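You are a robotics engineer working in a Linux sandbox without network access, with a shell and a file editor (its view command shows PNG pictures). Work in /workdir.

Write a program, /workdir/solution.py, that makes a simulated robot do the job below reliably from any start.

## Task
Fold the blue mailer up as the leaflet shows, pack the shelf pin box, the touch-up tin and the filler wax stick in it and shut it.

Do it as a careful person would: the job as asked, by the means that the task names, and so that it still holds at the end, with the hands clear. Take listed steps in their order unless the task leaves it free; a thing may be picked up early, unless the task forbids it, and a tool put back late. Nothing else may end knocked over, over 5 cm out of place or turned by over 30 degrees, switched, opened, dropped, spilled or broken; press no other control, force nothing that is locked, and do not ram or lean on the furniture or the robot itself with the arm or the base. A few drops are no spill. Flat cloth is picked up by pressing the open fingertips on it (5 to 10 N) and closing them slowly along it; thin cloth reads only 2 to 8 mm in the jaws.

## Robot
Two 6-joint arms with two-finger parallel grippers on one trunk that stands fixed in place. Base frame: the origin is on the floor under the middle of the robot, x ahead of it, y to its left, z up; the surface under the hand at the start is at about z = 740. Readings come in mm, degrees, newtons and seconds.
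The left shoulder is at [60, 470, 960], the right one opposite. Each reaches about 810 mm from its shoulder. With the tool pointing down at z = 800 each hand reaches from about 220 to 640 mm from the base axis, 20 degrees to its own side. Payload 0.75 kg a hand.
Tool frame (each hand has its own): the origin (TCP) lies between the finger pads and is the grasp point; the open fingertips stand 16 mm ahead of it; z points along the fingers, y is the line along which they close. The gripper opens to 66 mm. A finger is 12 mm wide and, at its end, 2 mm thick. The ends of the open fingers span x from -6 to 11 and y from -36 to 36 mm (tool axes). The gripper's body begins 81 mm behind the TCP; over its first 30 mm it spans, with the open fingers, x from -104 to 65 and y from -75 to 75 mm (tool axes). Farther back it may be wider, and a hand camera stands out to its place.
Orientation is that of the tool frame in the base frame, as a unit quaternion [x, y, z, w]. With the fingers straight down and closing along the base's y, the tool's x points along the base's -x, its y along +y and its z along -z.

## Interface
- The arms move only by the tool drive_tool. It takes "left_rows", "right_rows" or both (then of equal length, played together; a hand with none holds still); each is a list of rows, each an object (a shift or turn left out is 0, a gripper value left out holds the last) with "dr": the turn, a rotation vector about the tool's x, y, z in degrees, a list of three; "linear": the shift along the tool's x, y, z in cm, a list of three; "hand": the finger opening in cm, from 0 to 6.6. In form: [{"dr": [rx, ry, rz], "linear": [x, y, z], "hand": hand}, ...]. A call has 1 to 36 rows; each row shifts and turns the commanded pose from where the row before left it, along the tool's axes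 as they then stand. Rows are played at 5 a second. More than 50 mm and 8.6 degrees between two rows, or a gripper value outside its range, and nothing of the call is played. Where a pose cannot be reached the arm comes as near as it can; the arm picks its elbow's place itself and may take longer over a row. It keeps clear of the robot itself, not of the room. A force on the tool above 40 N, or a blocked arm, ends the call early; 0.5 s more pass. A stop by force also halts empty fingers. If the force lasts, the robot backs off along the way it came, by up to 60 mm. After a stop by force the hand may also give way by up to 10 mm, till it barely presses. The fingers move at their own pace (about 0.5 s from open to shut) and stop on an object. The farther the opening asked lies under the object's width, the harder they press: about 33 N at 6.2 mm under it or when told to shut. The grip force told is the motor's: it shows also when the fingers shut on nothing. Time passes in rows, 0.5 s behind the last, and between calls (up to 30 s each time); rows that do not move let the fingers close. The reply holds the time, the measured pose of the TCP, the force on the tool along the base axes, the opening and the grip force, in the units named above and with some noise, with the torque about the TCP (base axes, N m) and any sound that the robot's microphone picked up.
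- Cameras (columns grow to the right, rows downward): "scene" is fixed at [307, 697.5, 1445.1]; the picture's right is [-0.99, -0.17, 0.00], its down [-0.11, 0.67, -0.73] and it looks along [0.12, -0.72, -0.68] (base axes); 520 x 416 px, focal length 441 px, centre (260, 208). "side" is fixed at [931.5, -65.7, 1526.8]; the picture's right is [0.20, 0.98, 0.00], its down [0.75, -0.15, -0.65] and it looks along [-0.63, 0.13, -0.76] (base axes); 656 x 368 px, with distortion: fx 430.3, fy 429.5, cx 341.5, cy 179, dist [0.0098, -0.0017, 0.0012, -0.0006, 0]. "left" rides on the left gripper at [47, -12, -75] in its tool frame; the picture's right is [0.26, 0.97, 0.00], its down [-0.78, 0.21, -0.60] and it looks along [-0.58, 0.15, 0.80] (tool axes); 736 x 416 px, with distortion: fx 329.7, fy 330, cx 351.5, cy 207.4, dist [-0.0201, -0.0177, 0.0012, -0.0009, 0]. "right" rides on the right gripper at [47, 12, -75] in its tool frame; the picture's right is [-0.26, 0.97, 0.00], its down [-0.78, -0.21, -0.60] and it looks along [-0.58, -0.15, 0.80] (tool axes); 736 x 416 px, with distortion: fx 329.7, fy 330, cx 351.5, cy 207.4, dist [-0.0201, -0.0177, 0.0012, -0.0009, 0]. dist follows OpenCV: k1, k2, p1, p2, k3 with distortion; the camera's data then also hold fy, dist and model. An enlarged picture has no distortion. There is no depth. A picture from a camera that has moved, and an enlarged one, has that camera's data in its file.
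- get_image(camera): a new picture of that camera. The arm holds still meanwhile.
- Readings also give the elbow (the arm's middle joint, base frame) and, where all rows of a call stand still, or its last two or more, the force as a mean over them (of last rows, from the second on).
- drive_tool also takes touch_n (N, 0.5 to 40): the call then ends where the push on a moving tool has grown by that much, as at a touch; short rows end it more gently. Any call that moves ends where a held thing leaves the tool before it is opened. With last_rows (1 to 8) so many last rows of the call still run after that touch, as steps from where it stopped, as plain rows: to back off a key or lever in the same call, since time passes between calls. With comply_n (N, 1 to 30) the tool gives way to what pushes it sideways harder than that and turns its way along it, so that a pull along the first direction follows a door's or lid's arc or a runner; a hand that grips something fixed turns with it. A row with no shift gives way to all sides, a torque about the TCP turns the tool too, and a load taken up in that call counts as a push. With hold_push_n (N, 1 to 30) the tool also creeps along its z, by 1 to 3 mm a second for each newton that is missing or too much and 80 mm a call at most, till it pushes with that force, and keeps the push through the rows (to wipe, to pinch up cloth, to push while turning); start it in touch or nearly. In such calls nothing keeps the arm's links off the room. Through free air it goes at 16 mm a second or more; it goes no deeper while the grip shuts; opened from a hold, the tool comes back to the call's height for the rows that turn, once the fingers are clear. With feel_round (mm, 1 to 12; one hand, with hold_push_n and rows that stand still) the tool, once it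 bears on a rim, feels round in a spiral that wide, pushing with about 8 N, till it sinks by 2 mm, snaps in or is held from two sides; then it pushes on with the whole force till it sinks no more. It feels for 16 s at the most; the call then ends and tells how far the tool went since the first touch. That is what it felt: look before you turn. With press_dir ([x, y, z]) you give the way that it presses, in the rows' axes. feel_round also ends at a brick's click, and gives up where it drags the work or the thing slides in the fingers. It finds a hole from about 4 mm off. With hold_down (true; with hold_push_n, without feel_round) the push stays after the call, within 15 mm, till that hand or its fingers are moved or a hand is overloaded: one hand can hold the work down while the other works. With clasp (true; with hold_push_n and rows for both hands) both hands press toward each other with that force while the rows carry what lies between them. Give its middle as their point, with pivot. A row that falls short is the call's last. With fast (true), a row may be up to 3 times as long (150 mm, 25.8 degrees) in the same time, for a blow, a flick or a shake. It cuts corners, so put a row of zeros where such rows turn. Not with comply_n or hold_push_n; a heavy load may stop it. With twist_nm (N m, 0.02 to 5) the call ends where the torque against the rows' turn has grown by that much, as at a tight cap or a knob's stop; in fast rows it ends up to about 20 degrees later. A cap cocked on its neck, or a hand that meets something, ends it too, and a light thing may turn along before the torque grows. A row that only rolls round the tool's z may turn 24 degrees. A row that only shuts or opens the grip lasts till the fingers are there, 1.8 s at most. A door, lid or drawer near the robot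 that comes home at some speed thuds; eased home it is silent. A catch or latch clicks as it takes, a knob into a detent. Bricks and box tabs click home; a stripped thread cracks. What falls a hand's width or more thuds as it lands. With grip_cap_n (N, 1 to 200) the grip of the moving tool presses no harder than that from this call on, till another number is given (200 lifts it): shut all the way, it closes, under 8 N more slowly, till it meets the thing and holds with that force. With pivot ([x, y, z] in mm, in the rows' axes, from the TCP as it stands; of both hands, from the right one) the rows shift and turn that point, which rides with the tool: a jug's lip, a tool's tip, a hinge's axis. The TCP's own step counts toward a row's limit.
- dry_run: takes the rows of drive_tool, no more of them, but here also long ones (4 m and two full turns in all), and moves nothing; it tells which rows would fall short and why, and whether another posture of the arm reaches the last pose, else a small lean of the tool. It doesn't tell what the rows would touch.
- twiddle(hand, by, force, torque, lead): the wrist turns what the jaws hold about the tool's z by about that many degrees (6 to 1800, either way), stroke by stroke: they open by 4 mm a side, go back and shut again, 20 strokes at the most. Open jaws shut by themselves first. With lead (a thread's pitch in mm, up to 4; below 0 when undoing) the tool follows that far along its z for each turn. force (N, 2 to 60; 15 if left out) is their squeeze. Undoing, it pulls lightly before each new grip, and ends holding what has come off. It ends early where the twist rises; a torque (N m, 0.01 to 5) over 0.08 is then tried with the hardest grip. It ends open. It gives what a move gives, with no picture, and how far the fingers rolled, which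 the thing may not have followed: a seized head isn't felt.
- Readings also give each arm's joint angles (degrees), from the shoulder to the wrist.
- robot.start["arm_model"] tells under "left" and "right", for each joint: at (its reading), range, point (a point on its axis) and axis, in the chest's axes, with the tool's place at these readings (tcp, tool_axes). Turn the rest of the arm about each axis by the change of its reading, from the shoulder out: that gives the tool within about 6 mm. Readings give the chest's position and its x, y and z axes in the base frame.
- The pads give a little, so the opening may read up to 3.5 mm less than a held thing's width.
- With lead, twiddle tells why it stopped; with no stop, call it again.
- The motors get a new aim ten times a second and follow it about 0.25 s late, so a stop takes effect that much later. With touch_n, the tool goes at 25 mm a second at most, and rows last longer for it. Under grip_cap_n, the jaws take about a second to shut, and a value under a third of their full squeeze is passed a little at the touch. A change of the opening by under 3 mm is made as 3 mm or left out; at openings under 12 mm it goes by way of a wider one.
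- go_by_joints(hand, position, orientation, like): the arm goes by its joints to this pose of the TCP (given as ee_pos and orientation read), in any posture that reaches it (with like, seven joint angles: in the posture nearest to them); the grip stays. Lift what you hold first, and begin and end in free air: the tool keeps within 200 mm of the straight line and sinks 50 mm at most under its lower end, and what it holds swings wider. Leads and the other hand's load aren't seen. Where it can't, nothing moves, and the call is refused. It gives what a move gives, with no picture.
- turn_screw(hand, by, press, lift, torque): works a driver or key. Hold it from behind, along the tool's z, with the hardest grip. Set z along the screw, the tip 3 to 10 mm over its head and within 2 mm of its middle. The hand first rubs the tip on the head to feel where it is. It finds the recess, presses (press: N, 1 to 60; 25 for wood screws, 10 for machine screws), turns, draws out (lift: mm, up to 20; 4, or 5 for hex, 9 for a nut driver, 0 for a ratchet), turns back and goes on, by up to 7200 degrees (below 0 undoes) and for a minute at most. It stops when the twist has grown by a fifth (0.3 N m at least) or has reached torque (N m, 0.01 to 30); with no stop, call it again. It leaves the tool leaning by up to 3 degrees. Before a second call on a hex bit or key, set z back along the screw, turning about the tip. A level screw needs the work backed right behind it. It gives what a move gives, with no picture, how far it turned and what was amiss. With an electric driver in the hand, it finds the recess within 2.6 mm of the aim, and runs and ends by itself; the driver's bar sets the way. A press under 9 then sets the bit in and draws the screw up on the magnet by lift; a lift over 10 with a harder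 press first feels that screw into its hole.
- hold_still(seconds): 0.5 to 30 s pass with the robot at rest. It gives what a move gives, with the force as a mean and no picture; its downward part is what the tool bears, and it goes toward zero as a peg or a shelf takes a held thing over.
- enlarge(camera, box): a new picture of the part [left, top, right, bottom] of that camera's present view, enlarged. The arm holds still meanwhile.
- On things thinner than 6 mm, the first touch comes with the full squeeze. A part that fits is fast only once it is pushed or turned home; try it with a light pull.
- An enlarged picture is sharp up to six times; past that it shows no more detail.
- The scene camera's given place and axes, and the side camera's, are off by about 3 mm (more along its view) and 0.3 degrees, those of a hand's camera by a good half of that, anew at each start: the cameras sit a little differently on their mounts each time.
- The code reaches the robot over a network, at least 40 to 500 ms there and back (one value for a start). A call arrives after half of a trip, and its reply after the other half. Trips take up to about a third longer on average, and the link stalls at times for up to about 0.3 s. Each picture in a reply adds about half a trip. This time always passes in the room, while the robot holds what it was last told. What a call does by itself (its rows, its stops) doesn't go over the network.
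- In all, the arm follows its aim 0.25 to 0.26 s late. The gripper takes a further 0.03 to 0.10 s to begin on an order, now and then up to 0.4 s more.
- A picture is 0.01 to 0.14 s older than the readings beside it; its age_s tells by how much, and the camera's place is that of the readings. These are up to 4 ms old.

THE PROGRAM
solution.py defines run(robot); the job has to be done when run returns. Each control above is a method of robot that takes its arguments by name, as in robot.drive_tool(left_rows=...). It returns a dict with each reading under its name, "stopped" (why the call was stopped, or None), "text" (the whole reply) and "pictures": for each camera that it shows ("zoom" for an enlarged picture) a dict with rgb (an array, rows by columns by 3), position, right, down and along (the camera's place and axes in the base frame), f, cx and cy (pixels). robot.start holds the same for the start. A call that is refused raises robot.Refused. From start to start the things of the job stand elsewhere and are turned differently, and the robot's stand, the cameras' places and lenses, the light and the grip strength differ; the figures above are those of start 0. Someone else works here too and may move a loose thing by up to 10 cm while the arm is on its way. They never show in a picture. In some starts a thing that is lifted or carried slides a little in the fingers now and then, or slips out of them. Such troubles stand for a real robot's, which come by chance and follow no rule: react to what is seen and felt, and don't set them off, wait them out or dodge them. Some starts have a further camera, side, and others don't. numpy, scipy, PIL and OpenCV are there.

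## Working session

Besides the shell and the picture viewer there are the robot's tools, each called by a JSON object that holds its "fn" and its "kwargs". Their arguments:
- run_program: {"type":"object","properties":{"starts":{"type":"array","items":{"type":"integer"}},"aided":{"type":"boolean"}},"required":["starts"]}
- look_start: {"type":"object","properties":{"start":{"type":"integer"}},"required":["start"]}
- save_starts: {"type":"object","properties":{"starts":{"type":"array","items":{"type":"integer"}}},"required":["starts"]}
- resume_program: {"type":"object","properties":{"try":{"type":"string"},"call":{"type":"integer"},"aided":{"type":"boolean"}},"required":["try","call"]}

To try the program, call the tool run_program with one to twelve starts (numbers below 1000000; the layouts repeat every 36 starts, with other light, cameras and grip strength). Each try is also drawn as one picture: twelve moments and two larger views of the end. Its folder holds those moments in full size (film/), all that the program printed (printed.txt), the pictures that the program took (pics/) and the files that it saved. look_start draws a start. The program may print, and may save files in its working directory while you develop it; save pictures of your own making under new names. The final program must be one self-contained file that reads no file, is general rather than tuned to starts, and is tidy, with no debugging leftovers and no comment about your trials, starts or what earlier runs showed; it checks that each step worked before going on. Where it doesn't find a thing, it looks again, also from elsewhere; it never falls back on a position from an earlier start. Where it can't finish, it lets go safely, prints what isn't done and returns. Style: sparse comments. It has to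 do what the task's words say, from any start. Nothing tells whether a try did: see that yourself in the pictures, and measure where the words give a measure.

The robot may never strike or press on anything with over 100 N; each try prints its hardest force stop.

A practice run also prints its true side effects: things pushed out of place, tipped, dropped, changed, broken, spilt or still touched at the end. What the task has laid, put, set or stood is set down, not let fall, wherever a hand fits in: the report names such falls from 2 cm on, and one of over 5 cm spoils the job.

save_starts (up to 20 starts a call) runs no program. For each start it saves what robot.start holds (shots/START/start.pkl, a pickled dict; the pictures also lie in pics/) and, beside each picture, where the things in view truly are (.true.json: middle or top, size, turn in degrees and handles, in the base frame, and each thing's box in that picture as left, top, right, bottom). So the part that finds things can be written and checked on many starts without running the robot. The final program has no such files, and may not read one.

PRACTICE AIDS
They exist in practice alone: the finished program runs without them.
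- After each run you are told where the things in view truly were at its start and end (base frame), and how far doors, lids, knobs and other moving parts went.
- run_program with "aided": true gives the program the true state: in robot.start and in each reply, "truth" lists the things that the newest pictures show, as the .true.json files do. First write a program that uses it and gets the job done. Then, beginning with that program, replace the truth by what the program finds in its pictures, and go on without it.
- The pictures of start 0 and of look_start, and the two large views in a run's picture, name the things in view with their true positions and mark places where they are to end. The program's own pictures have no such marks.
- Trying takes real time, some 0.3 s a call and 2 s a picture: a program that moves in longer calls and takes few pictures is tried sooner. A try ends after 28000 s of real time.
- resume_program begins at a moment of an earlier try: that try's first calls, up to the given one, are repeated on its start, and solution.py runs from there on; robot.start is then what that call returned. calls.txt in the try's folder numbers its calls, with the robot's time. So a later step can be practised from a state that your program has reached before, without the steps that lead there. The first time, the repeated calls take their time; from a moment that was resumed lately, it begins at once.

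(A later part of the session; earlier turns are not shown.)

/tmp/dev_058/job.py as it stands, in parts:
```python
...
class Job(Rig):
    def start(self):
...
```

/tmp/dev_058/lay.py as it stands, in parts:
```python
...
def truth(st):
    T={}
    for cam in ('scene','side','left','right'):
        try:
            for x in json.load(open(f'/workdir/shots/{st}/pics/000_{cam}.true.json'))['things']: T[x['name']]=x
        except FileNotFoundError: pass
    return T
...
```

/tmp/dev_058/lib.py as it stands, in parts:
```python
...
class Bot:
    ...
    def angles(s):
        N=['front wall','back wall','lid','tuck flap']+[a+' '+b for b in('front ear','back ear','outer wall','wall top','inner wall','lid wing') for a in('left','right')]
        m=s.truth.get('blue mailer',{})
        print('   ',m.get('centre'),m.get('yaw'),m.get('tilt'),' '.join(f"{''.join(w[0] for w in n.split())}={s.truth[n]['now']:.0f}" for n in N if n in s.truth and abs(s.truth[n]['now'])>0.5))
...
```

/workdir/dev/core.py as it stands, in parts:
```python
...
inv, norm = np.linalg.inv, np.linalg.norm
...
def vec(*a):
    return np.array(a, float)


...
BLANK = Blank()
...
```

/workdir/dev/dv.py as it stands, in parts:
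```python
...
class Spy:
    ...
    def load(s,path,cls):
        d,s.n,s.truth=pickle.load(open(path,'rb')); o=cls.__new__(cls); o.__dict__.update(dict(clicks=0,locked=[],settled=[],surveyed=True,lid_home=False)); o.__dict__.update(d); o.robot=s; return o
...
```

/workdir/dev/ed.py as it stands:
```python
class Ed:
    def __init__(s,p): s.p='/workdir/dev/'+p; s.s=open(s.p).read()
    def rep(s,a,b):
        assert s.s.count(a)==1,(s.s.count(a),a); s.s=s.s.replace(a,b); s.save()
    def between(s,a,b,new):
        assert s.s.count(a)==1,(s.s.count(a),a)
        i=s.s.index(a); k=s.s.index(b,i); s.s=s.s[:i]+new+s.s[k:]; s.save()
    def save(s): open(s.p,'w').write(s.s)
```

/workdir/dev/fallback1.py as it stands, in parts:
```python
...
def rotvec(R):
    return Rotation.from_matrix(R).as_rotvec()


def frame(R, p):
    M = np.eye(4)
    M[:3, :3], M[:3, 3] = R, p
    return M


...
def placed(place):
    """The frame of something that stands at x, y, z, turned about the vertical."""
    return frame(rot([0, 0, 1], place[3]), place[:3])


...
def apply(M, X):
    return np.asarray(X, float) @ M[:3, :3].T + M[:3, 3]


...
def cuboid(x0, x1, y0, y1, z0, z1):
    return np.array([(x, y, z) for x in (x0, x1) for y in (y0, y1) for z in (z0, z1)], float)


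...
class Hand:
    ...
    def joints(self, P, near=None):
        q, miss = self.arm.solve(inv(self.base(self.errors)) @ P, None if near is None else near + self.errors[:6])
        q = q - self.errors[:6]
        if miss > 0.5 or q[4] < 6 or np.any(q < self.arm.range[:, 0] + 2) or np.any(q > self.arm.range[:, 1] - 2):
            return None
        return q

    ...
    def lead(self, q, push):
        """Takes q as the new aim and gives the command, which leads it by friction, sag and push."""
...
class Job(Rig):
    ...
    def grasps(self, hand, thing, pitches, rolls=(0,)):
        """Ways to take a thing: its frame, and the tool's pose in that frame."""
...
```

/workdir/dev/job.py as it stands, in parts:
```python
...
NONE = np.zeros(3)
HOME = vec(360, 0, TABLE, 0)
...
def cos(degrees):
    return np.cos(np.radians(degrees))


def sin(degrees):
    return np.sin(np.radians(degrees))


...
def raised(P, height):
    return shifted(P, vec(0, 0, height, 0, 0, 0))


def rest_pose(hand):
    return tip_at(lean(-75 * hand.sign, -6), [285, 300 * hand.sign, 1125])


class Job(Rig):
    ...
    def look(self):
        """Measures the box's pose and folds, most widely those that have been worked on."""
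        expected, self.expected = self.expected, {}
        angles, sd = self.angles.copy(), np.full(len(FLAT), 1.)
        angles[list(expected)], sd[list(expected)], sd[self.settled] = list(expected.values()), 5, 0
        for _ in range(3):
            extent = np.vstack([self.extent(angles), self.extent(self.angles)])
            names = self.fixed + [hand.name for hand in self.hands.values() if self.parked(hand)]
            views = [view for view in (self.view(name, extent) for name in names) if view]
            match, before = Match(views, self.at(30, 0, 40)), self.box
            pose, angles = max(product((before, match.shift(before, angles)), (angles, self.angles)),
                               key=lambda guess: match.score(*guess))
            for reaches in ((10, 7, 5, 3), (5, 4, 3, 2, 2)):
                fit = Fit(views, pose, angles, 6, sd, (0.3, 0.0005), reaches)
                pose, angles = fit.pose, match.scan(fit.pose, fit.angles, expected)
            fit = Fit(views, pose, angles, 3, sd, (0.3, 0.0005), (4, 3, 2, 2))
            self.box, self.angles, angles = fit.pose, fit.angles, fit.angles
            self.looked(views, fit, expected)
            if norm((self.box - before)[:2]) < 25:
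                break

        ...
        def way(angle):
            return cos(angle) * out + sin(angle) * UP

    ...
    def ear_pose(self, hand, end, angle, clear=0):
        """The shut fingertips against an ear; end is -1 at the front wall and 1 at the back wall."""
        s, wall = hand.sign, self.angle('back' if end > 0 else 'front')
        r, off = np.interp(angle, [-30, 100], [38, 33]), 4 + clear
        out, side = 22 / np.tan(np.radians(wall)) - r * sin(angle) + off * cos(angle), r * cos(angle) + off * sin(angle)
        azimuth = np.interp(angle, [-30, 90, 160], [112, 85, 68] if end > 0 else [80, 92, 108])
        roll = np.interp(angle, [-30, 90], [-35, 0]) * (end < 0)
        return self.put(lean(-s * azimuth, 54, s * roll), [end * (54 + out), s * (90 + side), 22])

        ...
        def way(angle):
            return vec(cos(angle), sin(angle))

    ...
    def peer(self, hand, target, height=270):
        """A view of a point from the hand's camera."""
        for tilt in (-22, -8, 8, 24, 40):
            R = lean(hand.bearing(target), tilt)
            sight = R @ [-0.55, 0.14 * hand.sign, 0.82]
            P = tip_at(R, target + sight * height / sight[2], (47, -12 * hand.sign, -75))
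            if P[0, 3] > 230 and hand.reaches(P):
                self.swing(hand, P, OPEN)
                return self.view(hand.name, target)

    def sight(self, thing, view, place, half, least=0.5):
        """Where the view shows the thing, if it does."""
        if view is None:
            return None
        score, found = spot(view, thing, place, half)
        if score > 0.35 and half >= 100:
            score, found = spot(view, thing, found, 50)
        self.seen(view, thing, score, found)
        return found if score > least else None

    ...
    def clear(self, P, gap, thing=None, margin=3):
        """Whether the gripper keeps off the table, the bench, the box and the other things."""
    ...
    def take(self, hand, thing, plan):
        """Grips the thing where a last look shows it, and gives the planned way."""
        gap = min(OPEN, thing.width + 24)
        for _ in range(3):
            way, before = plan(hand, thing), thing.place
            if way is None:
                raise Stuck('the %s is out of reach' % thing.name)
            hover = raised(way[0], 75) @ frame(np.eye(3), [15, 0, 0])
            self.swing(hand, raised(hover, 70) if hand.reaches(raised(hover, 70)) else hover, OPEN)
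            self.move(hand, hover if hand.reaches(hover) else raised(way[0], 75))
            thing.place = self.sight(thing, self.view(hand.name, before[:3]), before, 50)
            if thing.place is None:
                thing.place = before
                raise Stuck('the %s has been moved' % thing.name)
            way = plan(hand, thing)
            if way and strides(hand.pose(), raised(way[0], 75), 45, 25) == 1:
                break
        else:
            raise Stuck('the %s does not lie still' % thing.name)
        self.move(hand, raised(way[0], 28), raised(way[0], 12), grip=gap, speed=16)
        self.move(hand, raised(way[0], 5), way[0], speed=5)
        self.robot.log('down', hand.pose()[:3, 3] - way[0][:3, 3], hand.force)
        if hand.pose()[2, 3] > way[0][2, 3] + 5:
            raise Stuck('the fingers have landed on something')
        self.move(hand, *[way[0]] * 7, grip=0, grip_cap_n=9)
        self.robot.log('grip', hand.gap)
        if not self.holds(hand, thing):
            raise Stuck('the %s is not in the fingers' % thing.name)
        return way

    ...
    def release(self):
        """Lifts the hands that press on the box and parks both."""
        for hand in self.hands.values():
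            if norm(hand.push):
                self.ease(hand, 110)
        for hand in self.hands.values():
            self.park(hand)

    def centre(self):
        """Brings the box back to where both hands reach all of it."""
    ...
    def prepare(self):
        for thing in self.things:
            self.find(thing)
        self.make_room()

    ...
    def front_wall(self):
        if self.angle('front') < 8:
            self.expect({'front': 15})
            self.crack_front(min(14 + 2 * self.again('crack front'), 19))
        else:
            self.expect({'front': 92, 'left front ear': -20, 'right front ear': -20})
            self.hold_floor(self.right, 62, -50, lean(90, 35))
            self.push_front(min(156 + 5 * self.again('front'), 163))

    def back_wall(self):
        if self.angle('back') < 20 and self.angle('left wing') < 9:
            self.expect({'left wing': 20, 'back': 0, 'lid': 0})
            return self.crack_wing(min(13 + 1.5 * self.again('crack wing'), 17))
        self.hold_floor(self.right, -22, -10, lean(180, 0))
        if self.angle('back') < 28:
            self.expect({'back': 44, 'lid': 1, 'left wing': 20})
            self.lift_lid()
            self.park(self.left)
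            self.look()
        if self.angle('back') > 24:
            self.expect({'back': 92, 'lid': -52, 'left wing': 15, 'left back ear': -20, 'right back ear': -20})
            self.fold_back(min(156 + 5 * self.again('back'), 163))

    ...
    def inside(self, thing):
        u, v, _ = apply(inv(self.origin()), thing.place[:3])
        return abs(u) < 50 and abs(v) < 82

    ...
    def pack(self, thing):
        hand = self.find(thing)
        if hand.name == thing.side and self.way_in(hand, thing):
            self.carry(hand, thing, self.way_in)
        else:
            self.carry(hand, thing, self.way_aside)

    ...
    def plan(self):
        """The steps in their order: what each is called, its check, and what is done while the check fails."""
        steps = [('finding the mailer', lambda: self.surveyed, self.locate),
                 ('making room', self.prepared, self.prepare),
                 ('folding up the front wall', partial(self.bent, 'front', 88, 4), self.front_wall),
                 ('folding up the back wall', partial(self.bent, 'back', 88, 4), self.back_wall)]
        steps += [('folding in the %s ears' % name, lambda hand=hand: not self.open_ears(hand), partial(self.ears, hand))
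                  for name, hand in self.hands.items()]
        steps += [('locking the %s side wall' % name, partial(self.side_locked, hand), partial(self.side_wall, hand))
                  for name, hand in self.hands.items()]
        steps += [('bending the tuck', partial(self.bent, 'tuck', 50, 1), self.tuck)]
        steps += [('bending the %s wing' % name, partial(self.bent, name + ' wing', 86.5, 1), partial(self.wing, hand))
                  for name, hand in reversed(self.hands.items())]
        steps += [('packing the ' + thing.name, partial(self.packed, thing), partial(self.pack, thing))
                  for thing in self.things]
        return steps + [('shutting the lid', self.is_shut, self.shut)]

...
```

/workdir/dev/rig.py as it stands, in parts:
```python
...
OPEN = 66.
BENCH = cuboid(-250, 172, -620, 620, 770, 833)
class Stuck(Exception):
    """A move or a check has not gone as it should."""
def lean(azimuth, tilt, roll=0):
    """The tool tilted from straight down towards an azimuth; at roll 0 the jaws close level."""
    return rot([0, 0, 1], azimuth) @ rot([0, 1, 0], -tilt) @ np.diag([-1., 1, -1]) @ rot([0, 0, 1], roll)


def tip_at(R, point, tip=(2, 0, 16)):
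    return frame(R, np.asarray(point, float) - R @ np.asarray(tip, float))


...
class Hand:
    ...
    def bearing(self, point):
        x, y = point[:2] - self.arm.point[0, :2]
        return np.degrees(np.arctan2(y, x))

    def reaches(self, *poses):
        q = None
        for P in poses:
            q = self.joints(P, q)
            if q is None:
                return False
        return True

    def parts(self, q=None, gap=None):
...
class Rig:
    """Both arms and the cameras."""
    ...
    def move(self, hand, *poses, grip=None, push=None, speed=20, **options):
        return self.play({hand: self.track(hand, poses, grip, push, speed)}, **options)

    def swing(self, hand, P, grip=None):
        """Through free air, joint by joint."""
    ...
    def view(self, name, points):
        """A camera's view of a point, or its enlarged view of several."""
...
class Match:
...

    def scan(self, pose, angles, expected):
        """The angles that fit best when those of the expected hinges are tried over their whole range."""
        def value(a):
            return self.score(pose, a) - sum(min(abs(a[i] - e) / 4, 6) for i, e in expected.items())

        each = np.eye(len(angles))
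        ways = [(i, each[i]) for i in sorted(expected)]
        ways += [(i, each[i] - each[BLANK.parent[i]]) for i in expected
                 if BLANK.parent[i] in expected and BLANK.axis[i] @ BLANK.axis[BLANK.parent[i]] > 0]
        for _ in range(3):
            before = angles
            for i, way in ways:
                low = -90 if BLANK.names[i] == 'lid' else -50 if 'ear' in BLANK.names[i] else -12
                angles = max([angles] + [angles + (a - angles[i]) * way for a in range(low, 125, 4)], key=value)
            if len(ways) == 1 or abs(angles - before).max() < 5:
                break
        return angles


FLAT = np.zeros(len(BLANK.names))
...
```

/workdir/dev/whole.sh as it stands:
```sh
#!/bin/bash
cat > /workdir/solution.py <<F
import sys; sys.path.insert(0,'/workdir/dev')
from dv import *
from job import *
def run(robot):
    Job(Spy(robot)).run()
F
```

{"fn": "run_program", "kwargs": {"starts": [43], "aided": true}}

```text
start 43: the program ran to its end; ended at 9 s after 21 calls; force stops 0; side effects: none; picture: runs/071_start43/film.png
truly, at the start (base frame, mm): blue mailer middle [367.0, 38.0, 741.0], turned -122.0 degrees; shelf pin box middle [310.0, 360.0, 749.0], turned -59.0 degrees; blue mailer inside top [370.0, 36.0, 743.0], turned -122.0 degrees; touch-up tin middle [424.0, 390.0, 749.0], turned -99.0 degrees; filler wax stick middle [446.0, -242.0, 748.0], turned 19.0 degrees; blue mailer right back ear middle [378.0, -102.0, 741.0], turned to 0.0 degrees (shut 90.0, open 0.0); blue mailer right outer wall middle [302.0, -67.0, 741.0], turned to -0.0 degrees (shut 90.0, open 0.0); blue mailer right wall top middle [284.0, -96.0, 741.0], turned to 0.0 degrees (shut 90.0, open 0.0); blue mailer right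 inner wall middle [267.0, -125.0, 741.0], turned to 0.0 degrees (shut 90.0, open 0.0); blue mailer back wall middle [439.0, -6.0, 741.0], turned to -0.0 degrees (shut 90.0, open 0.0); blue mailer right front ear middle [236.0, -15.0, 741.0], turned to -0.0 degrees (shut 90.0, open 0.0); blue mailer left front ear middle [355.0, 179.0, 741.0], turned to -0.0 degrees (shut 90.0, open 0.0); blue mailer right lid wing middle [455.0, -138.0, 741.0], turned to 0.0 degrees (shut 90.0, open 0.0); blue mailer front wall middle [295.0, 82.0, 741.0], turned to 0.0 degrees (shut 90.0, open 0.0); blue mailer lid middle [510.0, -49.0, 741.0], turned to -0.0 degrees (shut 90.0, open 0.0); blue mailer left wall top middle [449.0, 173.0, 741.0], turned to 0.0 degrees (shut 90.0, open 0.0)
truly, at the end (base frame, mm): blue mailer middle [367.0, 38.0, 741.0], turned -122.0 degrees; shelf pin box middle [310.0, 360.0, 749.0], turned -59.0 degrees; blue mailer inside top [370.0, 36.0, 743.0], turned -122.0 degrees; touch-up tin middle [424.0, 390.0, 749.0], turned -99.0 degrees; filler wax stick middle [446.0, -242.0, 748.0], turned 19.0 degrees; blue mailer left front ear middle [355.0, 179.0, 741.0], turned to -0.0 degrees (shut 90.0, open 0.0); blue mailer right inner wall middle [267.0, -125.0, 741.0], turned to 0.0 degrees (shut 90.0, open 0.0); blue mailer right wall top middle [284.0, -96.0, 741.0], turned to 0.0 degrees (shut 90.0, open 0.0); blue mailer left inner wall middle [467.0, 201.0, 741.0], turned to 0.0 degrees (shut 90.0, open 0.0); blue mailer left wall top middle [449.0, 173.0, 741.0], turned to 0.0 degrees (shut 90.0, open 0.0)
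truly, parts that move: blue mailer right back ear turns from 90 (shut) to 0 (open) degrees: 0 at the start, 0 to 0 on the way, 0 at the end; blue mailer right outer wall turns from 90 (shut) to 0 (open) degrees: -0 at the start, -0 to -0 on the way, -0 at the end; blue mailer right wall top turns from 90 (shut) to 0 (open) degrees: 0 at the start, 0 to 0 on the way, 0 at the end; blue mailer right inner wall turns from 90 (shut) to 0 (open) degrees: 0 at the start, 0 to 0 on the way, 0 at the end; blue mailer back wall turns from 90 (shut) to 0 (open) degrees: -0 at the start, -0 to -0 on the way, -0 at the end; blue mailer right front ear turns from 90 (shut) to 0 (open) degrees: -0 at the start, -0 to -0 on the way, -0 at the end; blue mailer left front ear turns from 90 (shut) to 0 (open) degrees: -0 at the start, -0 to -0 on the way, -0 at the end; blue mailer right lid wing turns from 90 (shut) to 0 (open) degrees: 0 at the start, 0 to 0 on the way, 0 at the end
ll:860 crack_front:161left rail 33 -> -32 left hand would fall short: row 28, 29, 30, 31, 32, 33, 34 (row 28: the arm would meet the robot's body; short by 5.0 mm and 0.0 degrees; no clear pos
front_wall:860 crack_front:162left rail 33 -> -30 left hand would fall short: row 27, 28, 29, 30, 31, 32, 33, 34 (row 27: the arm would meet the robot's body; short by 3.0 mm and 0.0 degrees; no clear
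front_wall:860 crack_front:163left rail 35 -> -34 left hand would fall short: row 29, 30, 31, 32, 33, 34 (row 29: the arm would meet the robot's body; short by 4.0 mm and 0.0 degrees; no clear posture
front_wall:860 crack_front:165left fore 42 -> None every row is in reach
front_wall:860 crack_front:167left rail 25 -> -38 left hand would fall short: row 31, 32, 33, 34 (row 31: the arm would meet the robot's body; short by 3.0 mm and 0.0 degrees; no clear posture reaches
release:820 park:528left rail 36 -> None every row is in reach
front_wall:864 push_front:202left f- 41 -> None every row is in reach
front_wall:864 push_front:203left rail 24 -> -38 left hand would fall short: row 31, 32, 33, 34 (row 31: the arm would meet the robot's body; short by 4.0 mm and 0.0 degrees; no clear posture reaches
front_wall:864 push_front:205left rail 31 -> -30 left hand would fall short: row 27, 28, 29, 30, 31, 32, 33, 34 (row 27: the arm would meet the robot's body; short by 5.0 mm and 0.0 degrees; no clear
back_wall:878 fold_back:269left fore 43 -> None every row is in reach
ears:889 fold_ear:292left rail 16 -> None every row is in reach
ears:889 fold_ear:293left rail 16 -> -36 left hand would fall short: row 30, 31, 32, 33, 34 (row 30: the arm would meet the robot's body; short by 4.0 mm and 0.0 degrees; no clear posture rea
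ears:889 fold_ear:295left rail 23 -> -28 left hand would fall short: row 26, 27, 28, 29, 30, 31, 32, 33, 34 (row 26: the arm would meet the robot's body; short by 3.0 mm and 0.0 degrees; no c
ears:889 fold_ear:299left fore 39 -> None every row is in reach
ears:889 fold_ear:292right rail 14 -> None every row is in reach
ears:889 fold_ear:293right rail 14 -> -34 right hand would fall short: row 29, 30, 31, 32, 33, 34 (row 29: the arm would meet the robot's body; short by 5.0 mm and 0.0 degrees; no clear postur
ears:889 fold_ear:295right rail 20 -> -26 right hand would fall short: row 25, 26, 27, 28, 29, 30, 31, 32, 33, 34 (row 25: the arm would meet the robot's body; short by 4.0 mm and 0.0 degrees;
ears:889 fold_ear:299right fore 39 -> None every row is in reach
```

```bash
cd /workdir; cat dev/off.py | head -30; ls runs/070_start43/*.st | xargs -n1 basename | tr '\n' ' '; cat > /tmp/t.py <<'E'
import sys,glob,pickle; sys.path.insert(0,'/workdir/dev')
from dv import *
from job import *
for f in sorted(glob.glob('/workdir/runs/0[67]*/s*.st')):
    if f.split('/')[-2] in globals().setdefault('seen_',set()): continue
    d,n,t=pickle.load(open(f,'rb'))
    if d['done']<2: continue
    seen_.add(f.split('/')[-2])
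    j=Job.__new__(Job); j.__dict__.update(d); j.box=HOME.copy(); j.angles=FLAT.copy(); j.angles[1]=85
    out=[]
    for h in j.hands.values():
        P=j.ear_pose(h,-1,-32,20); q=h.joints(P); h.aim=q; C=h.lead(q,NONE)
        out.append(f"{(C-P)[:3,3]} rail {apply(C,[0,0,-90])-apply(P,[0,0,-90])} rot {np.degrees(norm(rotvec(C[:3,:3]@P[:3,:3].T))):.1f}")
    print(f.split('/')[-2],*out)
E
python3 /tmp/t.py
```

```text
import sys; sys.path.insert(0,'/workdir/dev')
import pickle
from job import *
np.set_printoptions(precision=1,suppress=True,linewidth=200)
def offline(path='/workdir/runs/009_start2/drag.st',box=None):
    d,n,t=pickle.load(open(path,'rb')); o=Job.__new__(Job); o.__dict__.update(d)
    if box is not None: o.box=np.array(box,float)
    return o
def _samples():
    out=[]
    for o,eq in zip(BLANK.outline,BLANK.sides):
        lo,hi=o.min(0),o.max(0); g=np.stack(np.meshgrid(np.arange(lo[0],hi[0],3),np.arange(lo[1],hi[1],3)),-1).reshape(-1,2)
        g=g[(g@eq[:,:2].T+eq[:,2]).max(1)<=0]
        e=np.vstack([np.linspace(o[k-1],o[k],int(norm(o[k]-o[k-1])/2)+2) for k in range(len(o))]); g=np.vstack([g,e])
        out.append(np.vstack([np.c_[g,np.zeros(len(g))],np.c_[g,np.full(len(g),3.)]]))
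    return out
SAMP=_samples(); PN=['f+','f-','rail','body','block','cam']
def A(**kw):
    a=FLAT.copy(); sh=[''.join(w[0] for w in n.split()) if ' ' in n else n for n in BLANK.names]
    for k,v in kw.items():
        for i,n in enumerate(sh):
            if n==k or (n[1:]==k and n[0] in 'lr' and n!='lid'): a[i]=v
    return a
def clear(P,gap,angles,lim=6,x=345,other=None):
    """P: tool pose in blank axes"""
    F=BLANK.frames(vec(0,0,0,0),angles); res=[]
    for pn,X in zip(PN,gripper_parts(gap)):
        W=apply(P,X); eq=ConvexHull(W).equations
        if W[:,2].min()<lim: res.append((pn,'table',W[:,2].min()))
        for n,M,S in zip(BLANK.names,F,SAMP):
s0.st s106.st s147.st s167.st s184.st s223.st s243.st s260.st s277.st s294.st s329.st s351.st s371.st s417.st s464.st s482.st s508.st s53.st s534.st s553.st s555.st s570.st s593.st s595.st s616.st s618.st s640.st 062_start38 [11.2  0.3  6.3] rail [9.4 1.  4.9] rot 1.7 [11.9 -4.6  2. ] rail [ 7.3 -3.6  2.1] rot 3.8
066_start38 [18.8 -2.6 21.5] rail [15.  -0.7 17.6] rot 3.7 [14.2 -5.6 12.7] rail [ 8.4 -5.3 11.5] rot 4.1
067_start40 [21.6 -4.7 26.7] rail [16.4 -1.2 19.9] rot 6.0 [18.1  4.  18.3] rail [13.1  2.1 14.1] rot 4.3
067_start41 [  2.5 -12.6  16.6] rail [  1.  -11.   13.9] rot 2.5 [13.6  7.8 20.6] rail [11.9  4.5 15.3] rot 4.1
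067_start42 [ 3.8 -6.1 18.5] rail [ 1.4 -4.6 15.8] rot 2.5 [ 8.7 -1.  14.6] rail [ 5.3 -1.8 12.6] rot 3.5
068_start40 [22.  -4.6 26.7] rail [16.7 -1.2 19.9] rot 6.0 [15.9  1.7 16.6] rail [11.1  0.1 13. ] rot 4.0
070_start43 [15.  -6.2 19.5] rail [11.6 -4.1 15.4] rot 3.8 [-3.6  7.8 12.3] rail [-2.4  6.9 11.3] rot 1.8
070_start45 [  4.9 -21.7  22.1] rail [  9.5 -17.3  16.6] rot 7.3 [24.3 -0.6 20.3] rail [17.6 -2.4 15.6] rot 7.7
070_start46 [ 6.1 -2.9 12.7] rail [ 3.3 -2.6 11.5] rot 2.1 [19.4  1.2 18.1] rail [13.8  0.  14.8] rot 4.4
```

```bash
cd /workdir; cat > /tmp/e.py <<'E'
import sys; sys.path.insert(0,'/workdir/dev')
from ed import Ed
e=Ed('job.py')
e.rep("[112, 85, 68] if end > 0 else [80, 92, 108]","[112, 85, 68] if end > 0 else [94, 96, 108]")
e.rep("{'front': 92, 'left front ear': -20, 'right front ear': -20}","{'front': 92, 'left front ear': -30, 'right front ear': -30}")
e.rep("'left back ear': -20, 'right back ear': -20}","'left back ear': -30, 'right back ear': -30}")
e.rep("{'back': 92, 'lid': -52,","{'back': 88, 'lid': -52,")
e.between("        for tilt in (-22, -8, 8, 24, 40):","    def sight(",'''        for beyond, tilt in product((0, 45, 90), (-22, -8, 8, 24, 40)):
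            R = lean(hand.bearing(target), tilt)
            sight = R @ [-0.55, 0.14 * hand.sign, 0.82]
            P = tip_at(R, target + (beyond, 0, 0) + sight * height / sight[2], (47, -12 * hand.sign, -75))
            if P[0, 3] > 230 and hand.reaches(P):
                self.swing(hand, P, OPEN)
                return self.view(hand.name, target)

''')
E
python3 /tmp/e.py; sed -i "s/partial(self.bent, 'back', 88, 4)/partial(self.bent, 'back', 84, 3)/" dev/job.py
NEAR=1 python3 dev/fake.py | grep -E "ear|Error|^left|^right"; for a in "354 9 3.5" "370 -9 -3.5" "370 9 -3.5" "354 -9 3.5"; do python3 dev/fake.py $a 2>&1 | grep -E "Stuck|fold_ear|Error"; done
cat > dev/plan.py <<'E'
"""offline planning test of room making and packing over layouts, with moved things"""
import sys,os,traceback; sys.path.insert(0,'/workdir/dev'); os.makedirs('/tmp/fk',exist_ok=True); os.chdir('/tmp/fk')
import rig,job,dv,lay
from job import *
BH=ConvexHull(BENCH).equations
notes=[]
def play(self,tracks,**o):
    for h,steps in tracks.items():
        for k,(q,p,g) in enumerate(steps):
            h.aim=h.q=q; h.push=p; h.grip=g; h.gap=max(g,8)
            if k%2==0 or k==len(steps)-1:
                X=np.vstack(h.parts()[:7]); d=np.maximum(X[:,0]-172,X[:,2]-833).min()
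                if d<8: notes.append(('bench',[f.name for f in traceback.extract_stack() if f.filename.endswith('job.py')][-2:].__repr__()))
    return {'stopped':None,'text':''}
def look(j):
    for i,a in j.expected.items(): j.angles[i]=a
    j.expected={}
rig.Rig.play=play; rig.Rig.call=lambda *a,**k:{'stopped':None,'text':''}
class V: hidden=np.zeros(3)
rig.Rig.view=lambda *a:V; Job.look=look; Job.holds=lambda *a:True
def sight(j,t,v,p,*a):
    if v is None: raise Stuck('no view of %s at %s'%(t.name,np.round(p)))
    return p
Job.sight=sight
dv.Spy.log=lambda *a:None; dv.FAKE.append(1)
class R: start=lay.start(2); Refused=Exception
def test(k,rng,jit):
    j=Job(dv.Spy(R)); T=lay.truth(k); notes.clear()
    for h in j.hands.values(): h.q=h.aim=h.joints(rest_pose(h))
    m=T['blue mailer']; j.box=vec(*m['centre'][:2],740,m['yaw']+90)
    flat=apply(placed(j.box),np.vstack(BLANK.grid))
    def jitter(t,flat):
        p0=t.place.copy()
        for _ in range(50):
            a=rng.uniform(0,360); t.place=p0+vec(cos(a),sin(a),0,0)*rng.uniform(50,100)
            if 245<t.place[0]<650 and norm(flat[:,:2]-t.place[:2],axis=1).min()>50 and all(o is t or norm((o.place-t.place)[:2])>75 for o in j.things): return
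        t.place=p0
    for t in j.things:
        c=T.get(t.name); t.place=vec(*c['centre'][:2],740,c['yaw']) if c else vec(500,-250,740,0)
    if jit==1: jitter(j.things[rng.integers(3)],flat)
    before=[t.place[[0,1,3]].round() for t in j.things]; stage='prepare'
    try:
        j.prepare(); j.release(); stage='centre'; j.centre(); j.box=HOME.copy()
        j.angles[:]=90; j.angles[BLANK.index['lid']]=-60; j.angles[BLANK.index['tuck']]=60
        for t in j.things:
            stage='pack '+t.name
            if jit==2: jitter(t,apply(placed(HOME),cuboid(-60,200,-100,100,0,1)[::2].tolist()+[[0,100,0],[0,-100,0],[100,100,0],[100,-100,0]]))
            before=[t.place[[0,1,3]].round() for t in j.things]
            for n in range(3):
                if j.inside(t): break
                j.pack(t); j.release()
            else: raise Stuck('loops')
    except Stuck as e: print(k,jit,stage,e,*before)
    if notes: print(k,jit,stage,set(notes),*before)
if __name__=='__main__':
    rng=np.random.default_rng(int(sys.argv[2]) if len(sys.argv)>2 else 0)
    for k in range(36): test(k,rng,int(sys.argv[1]))
E
time python3 dev/plan.py 0
```

```text
left [  -4.  -16.   37.  -46.   12. -156.] [ 63.  64. 146. 133. 111. 140.] step 13.9
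right [   7.   -9.   54.  -19.   19. -155.] [ 61.  60. 141. 132. 109. 140.] step 11.3
ears:889 fold_ear:292left 29 rail [269.  172.8 832.7]
ears:889 fold_ear:293left 29 rail [269.  170.8 821.3]
ears:889 fold_ear:295left 34 rail [274.7 126.1 772.7]
ears:889 fold_ear:299left 39 fore [337.2  83.3 773. ]
ears:889 fold_ear:292right 26 rail [ 266.7 -172.8  832.7]
ears:889 fold_ear:293right 26 rail [ 266.7 -164.8  787.1]
ears:889 fold_ear:295right 32 rail [ 272.4 -126.1  772.7]
ears:889 fold_ear:299right 39 fore [334.9 -83.3 773. ]
real	0m44.874s
user	0m44.427s
sys	0m0.347s
```

```bash
cd /workdir; sed -i "s/partial(self.bent, 'back', 84, 3)/partial(self.bent, 'back', 88, 4)/" dev/job.py; (python3 dev/plan.py 1 0; python3 dev/plan.py 1 1) > /tmp/p1.txt 2>&1 & (python3 dev/plan.py 2 0; python3 dev/plan.py 2 1) > /tmp/p2.txt 2>&1; wait; cat /tmp/p1.txt /tmp/p2.txt | cut -c1-170 | head -50; grep -h -B3 -A6 "STUCK" runs/070_start45/log.txt | cut -c1-200
```

```text
5 1 prepare the filler wax stick is out of reach [365. 408. -88.] [451. 435. -79.] [ 627. -155.  -48.]
32 1 prepare the filler wax stick is out of reach [299. 376. -74.] [ 546.  398. -134.] [ 620. -107.  -26.]
12 1 prepare the filler wax stick is out of reach [446. 296. -82.] [593. 373. -77.] [603. -58. -34.]
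28 1 prepare the filler wax stick is out of reach [426. 369. -93.] [572. 383. -66.] [ 600. -148.  -51.]
13 2 pack filler wax stick the right hand does not reach [363.  35. 180.] [360. -46. 147.] [ 612. -249.  -17.]
457 down [ 0.2 -0.5  0.3] [1.6 0.3 2.5]
458 grip 43.5
459 NOTE drive_tool stopped in row 8 (left hand): the held thing left the tool; the commanded pose is now the measured one {}
462 STUCK stopped in row 8 (left hand): the held thing left the tool; the commanded pose is now the measured one
469 LOOK v33 [362.6   0.2   0. ] 0.81  err [-2.4  2.2  0. ] 
471 see i34 shelf left 0.92 [371. 380.  75.] err [-4.  2.] 0
474 see i35 shelf left 0.93 [371. 381.  75.] err [-4.  3.] 0
476 down [-2.4 -0.  -0.1] [0.4 0.4 3.1]
477 grip 43.5
479 see i36 shelf left 0.68 [364.  37. 177.] err [-4.3  3.3] -3
```

```bash
cd /workdir; for d in runs/057* runs/066* runs/067* runs/068*; do grep -H -B5 -A9 -E "STUCK the (shelf|touch|filler|fingers)" $d/log.txt | grep -E "see|STUCK" | cut -c6-110; done | head -30; cat > /tmp/t.py <<'E'
import sys; sys.path.insert(0,'/workdir/dev')
from plan import *
j=Job(dv.Spy(R)); j.box=HOME.copy(); j.box[0]=300; j.box[1]=100
for h in j.hands.values(): h.q=h.aim=h.joints(rest_pose(h))
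w=j.things[2]
for p in [(627,-155,-48),(620,-107,-26),(603,-58,-34),(600,-148,-51),(650,-120,-55),(650,-200,-60),(640,-60,-55)]:
    w.place=vec(p[0],p[1],740,p[2])
    g=[(pi,ro) for pi in (0,16,32,40,48) for ro in (0,7,-7,14,-14,21,-21,28,-28,35,-35) if next(j.grasps(j.right,w,(pi,),(ro,)),None) is not None]
    print(p,sorted(g,key=lambda p:abs(p[0])+3*abs(p[1]))[:4])
E
python3 /tmp/t.py
```

```text
057_start2/log.txt-418 see shelf left 0.79 [432. 408. 120.] err [4. 0.] -2
057_start2/log.txt-420 see shelf left 0.88 [430. 410. 123.] err [2. 2.] 1
057_start2/log.txt-423 see shelf left 0.93 [429. 411. 123.] err [1. 3.] 1
057_start2/log.txt:427 STUCK the shelf pin box is not in the fingers
057_start2/log.txt-432 see shelf left 0.78 [383. 482. 123.] err [1. 2.] 1
057_start2/log.txt-435 see shelf left 0.95 [383. 483. 123.] err [1. 3.] 1
057_start2/log.txt-447 see shelf left 0.52 [360.8  33.3 177. ] err [0.8 2.3] -2
057_start2/log.txt-451 see touch left 0.66 [603.  253.5   0. ] err [1.  2.5] 0
057_start2/log.txt-453 see touch left 0.72 [603.  253.5   0. ] err [1.  2.5] 0
(627, -155, -48) [(16, 14)]
(620, -107, -26) []
(603, -58, -34) []
(600, -148, -51) [(0, 14), (0, -14), (16, 14), (16, -14)]
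(650, -120, -55) []
(650, -200, -60) []
(640, -60, -55) []
```

```bash
cd /workdir; cat > /tmp/e.py <<'E'
import sys; sys.path.insert(0,'/workdir/dev')
from ed import Ed
e=Ed('rig.py')
e.rep("def scan(self, pose, angles, expected):","def scan(self, pose, angles, expected, earlier):")
e.rep("""                angles = max([angles] + [angles + (a - angles[i]) * way for a in range(low, 125, 4)], key=value)
""","""                tries = np.arange(low, max(expected[i], earlier[i]) + 27, 4)
                angles = max([angles] + [angles + (a - angles[i]) * way for a in tries], key=value)
""")
e=Ed('job.py')
e.rep("match.scan(fit.pose, fit.angles, expected)","match.scan(fit.pose, fit.angles, expected, self.angles)")
e.rep("""            hover = raised(way[0], 75) @ frame(np.eye(3), [15, 0, 0])
            self.swing(hand, raised(hover, 70) if hand.reaches(raised(hover, 70)) else hover, OPEN)
            self.move(hand, hover if hand.reaches(hover) else raised(way[0], 75))
""","""            hover = raised(way[0], 75) @ frame(np.eye(3), [15, 0, 0])
            hover = hover if hand.reaches(hover) else raised(way[0], 75)
            self.swing(hand, raised(hover, 70) if hand.reaches(raised(hover, 70)) else hover, OPEN)
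            self.move(hand, hover)
""")
E
python3 /tmp/e.py; python3 dev/fake.py | head -3; dev/whole.sh; python3 - <<'E'
import sys; sys.path.insert(0,'/workdir/dev')
import lay
print([(k,'side' in lay.start(k)['pictures']) for k in range(36) if 'side' not in lay.start(k)['pictures']])
for k in range(36):
    m=lay.truth(k)['blue mailer']; print(k,[round(x) for x in m['centre'][:2]],round(m['yaw']+90),end=' | ')
E
```

```text
left [  -4.  -16.   37.  -46.   12. -156.] [ 63.  64. 146. 133. 111. 140.] step 13.9
right [   7.   -9.   54.  -19.   19. -155.] [ 61.  60. 141. 132. 109. 140.] step 11.3
CLOSE front_wall:865 push_front:205 (12, 'left', 'block/block')
[]
0 [366, 38] -10 | 1 [345, 48] 8 | 2 [355, 51] -8 | 3 [313, 129] 28 | 4 [379, 103] 22 | 5 [355, 107] 33 | 6 [336, 65] -9 | 7 [367, 38] -32 | 8 [370, 100] -26 | 9 [339, 70] 12 | 10 [302, 78] -26 | 11 [341, 45] -12 | 12 [352, 4] 38 | 13 [306, 43] -4 | 14 [305, 98] -12 | 15 [298, 91] 6 | 16 [398, 55] 39 | 17 [319, 35] 19 | 18 [325, 136] 21 | 19 [272, 123] -4 | 20 [327, 48] 5 | 21 [329, 127] 16 | 22 [376, 13] 28 | 23 [332, 17] -6 | 24 [339, 17] 3 | 25 [313, 73] -16 | 26 [333, 79] 0 | 27 [349, 5] -28 | 28 [352, 148] 23 | 29 [357, 127] -35 | 30 [287, 90] 10 | 31 [329, 110] -22 | 32 [347, 152] -16 | 33 [343, 13] 29 | 34 [398, 130] 26 | 35 [349, 20] 24 | 
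```

```bash
cd /workdir; cat > dev/noside.sh <<'E'
#!/bin/bash
cat > /workdir/solution.py <<F
import sys; sys.path.insert(0,'/workdir/dev')
from dv import *
from job import *
def run(robot):
    robot.start['pictures'].pop('side',None)
    Job(Spy(robot)).run()
F
E
chmod +x dev/noside.sh; dev/noside.sh
```

```text
(no output)
```

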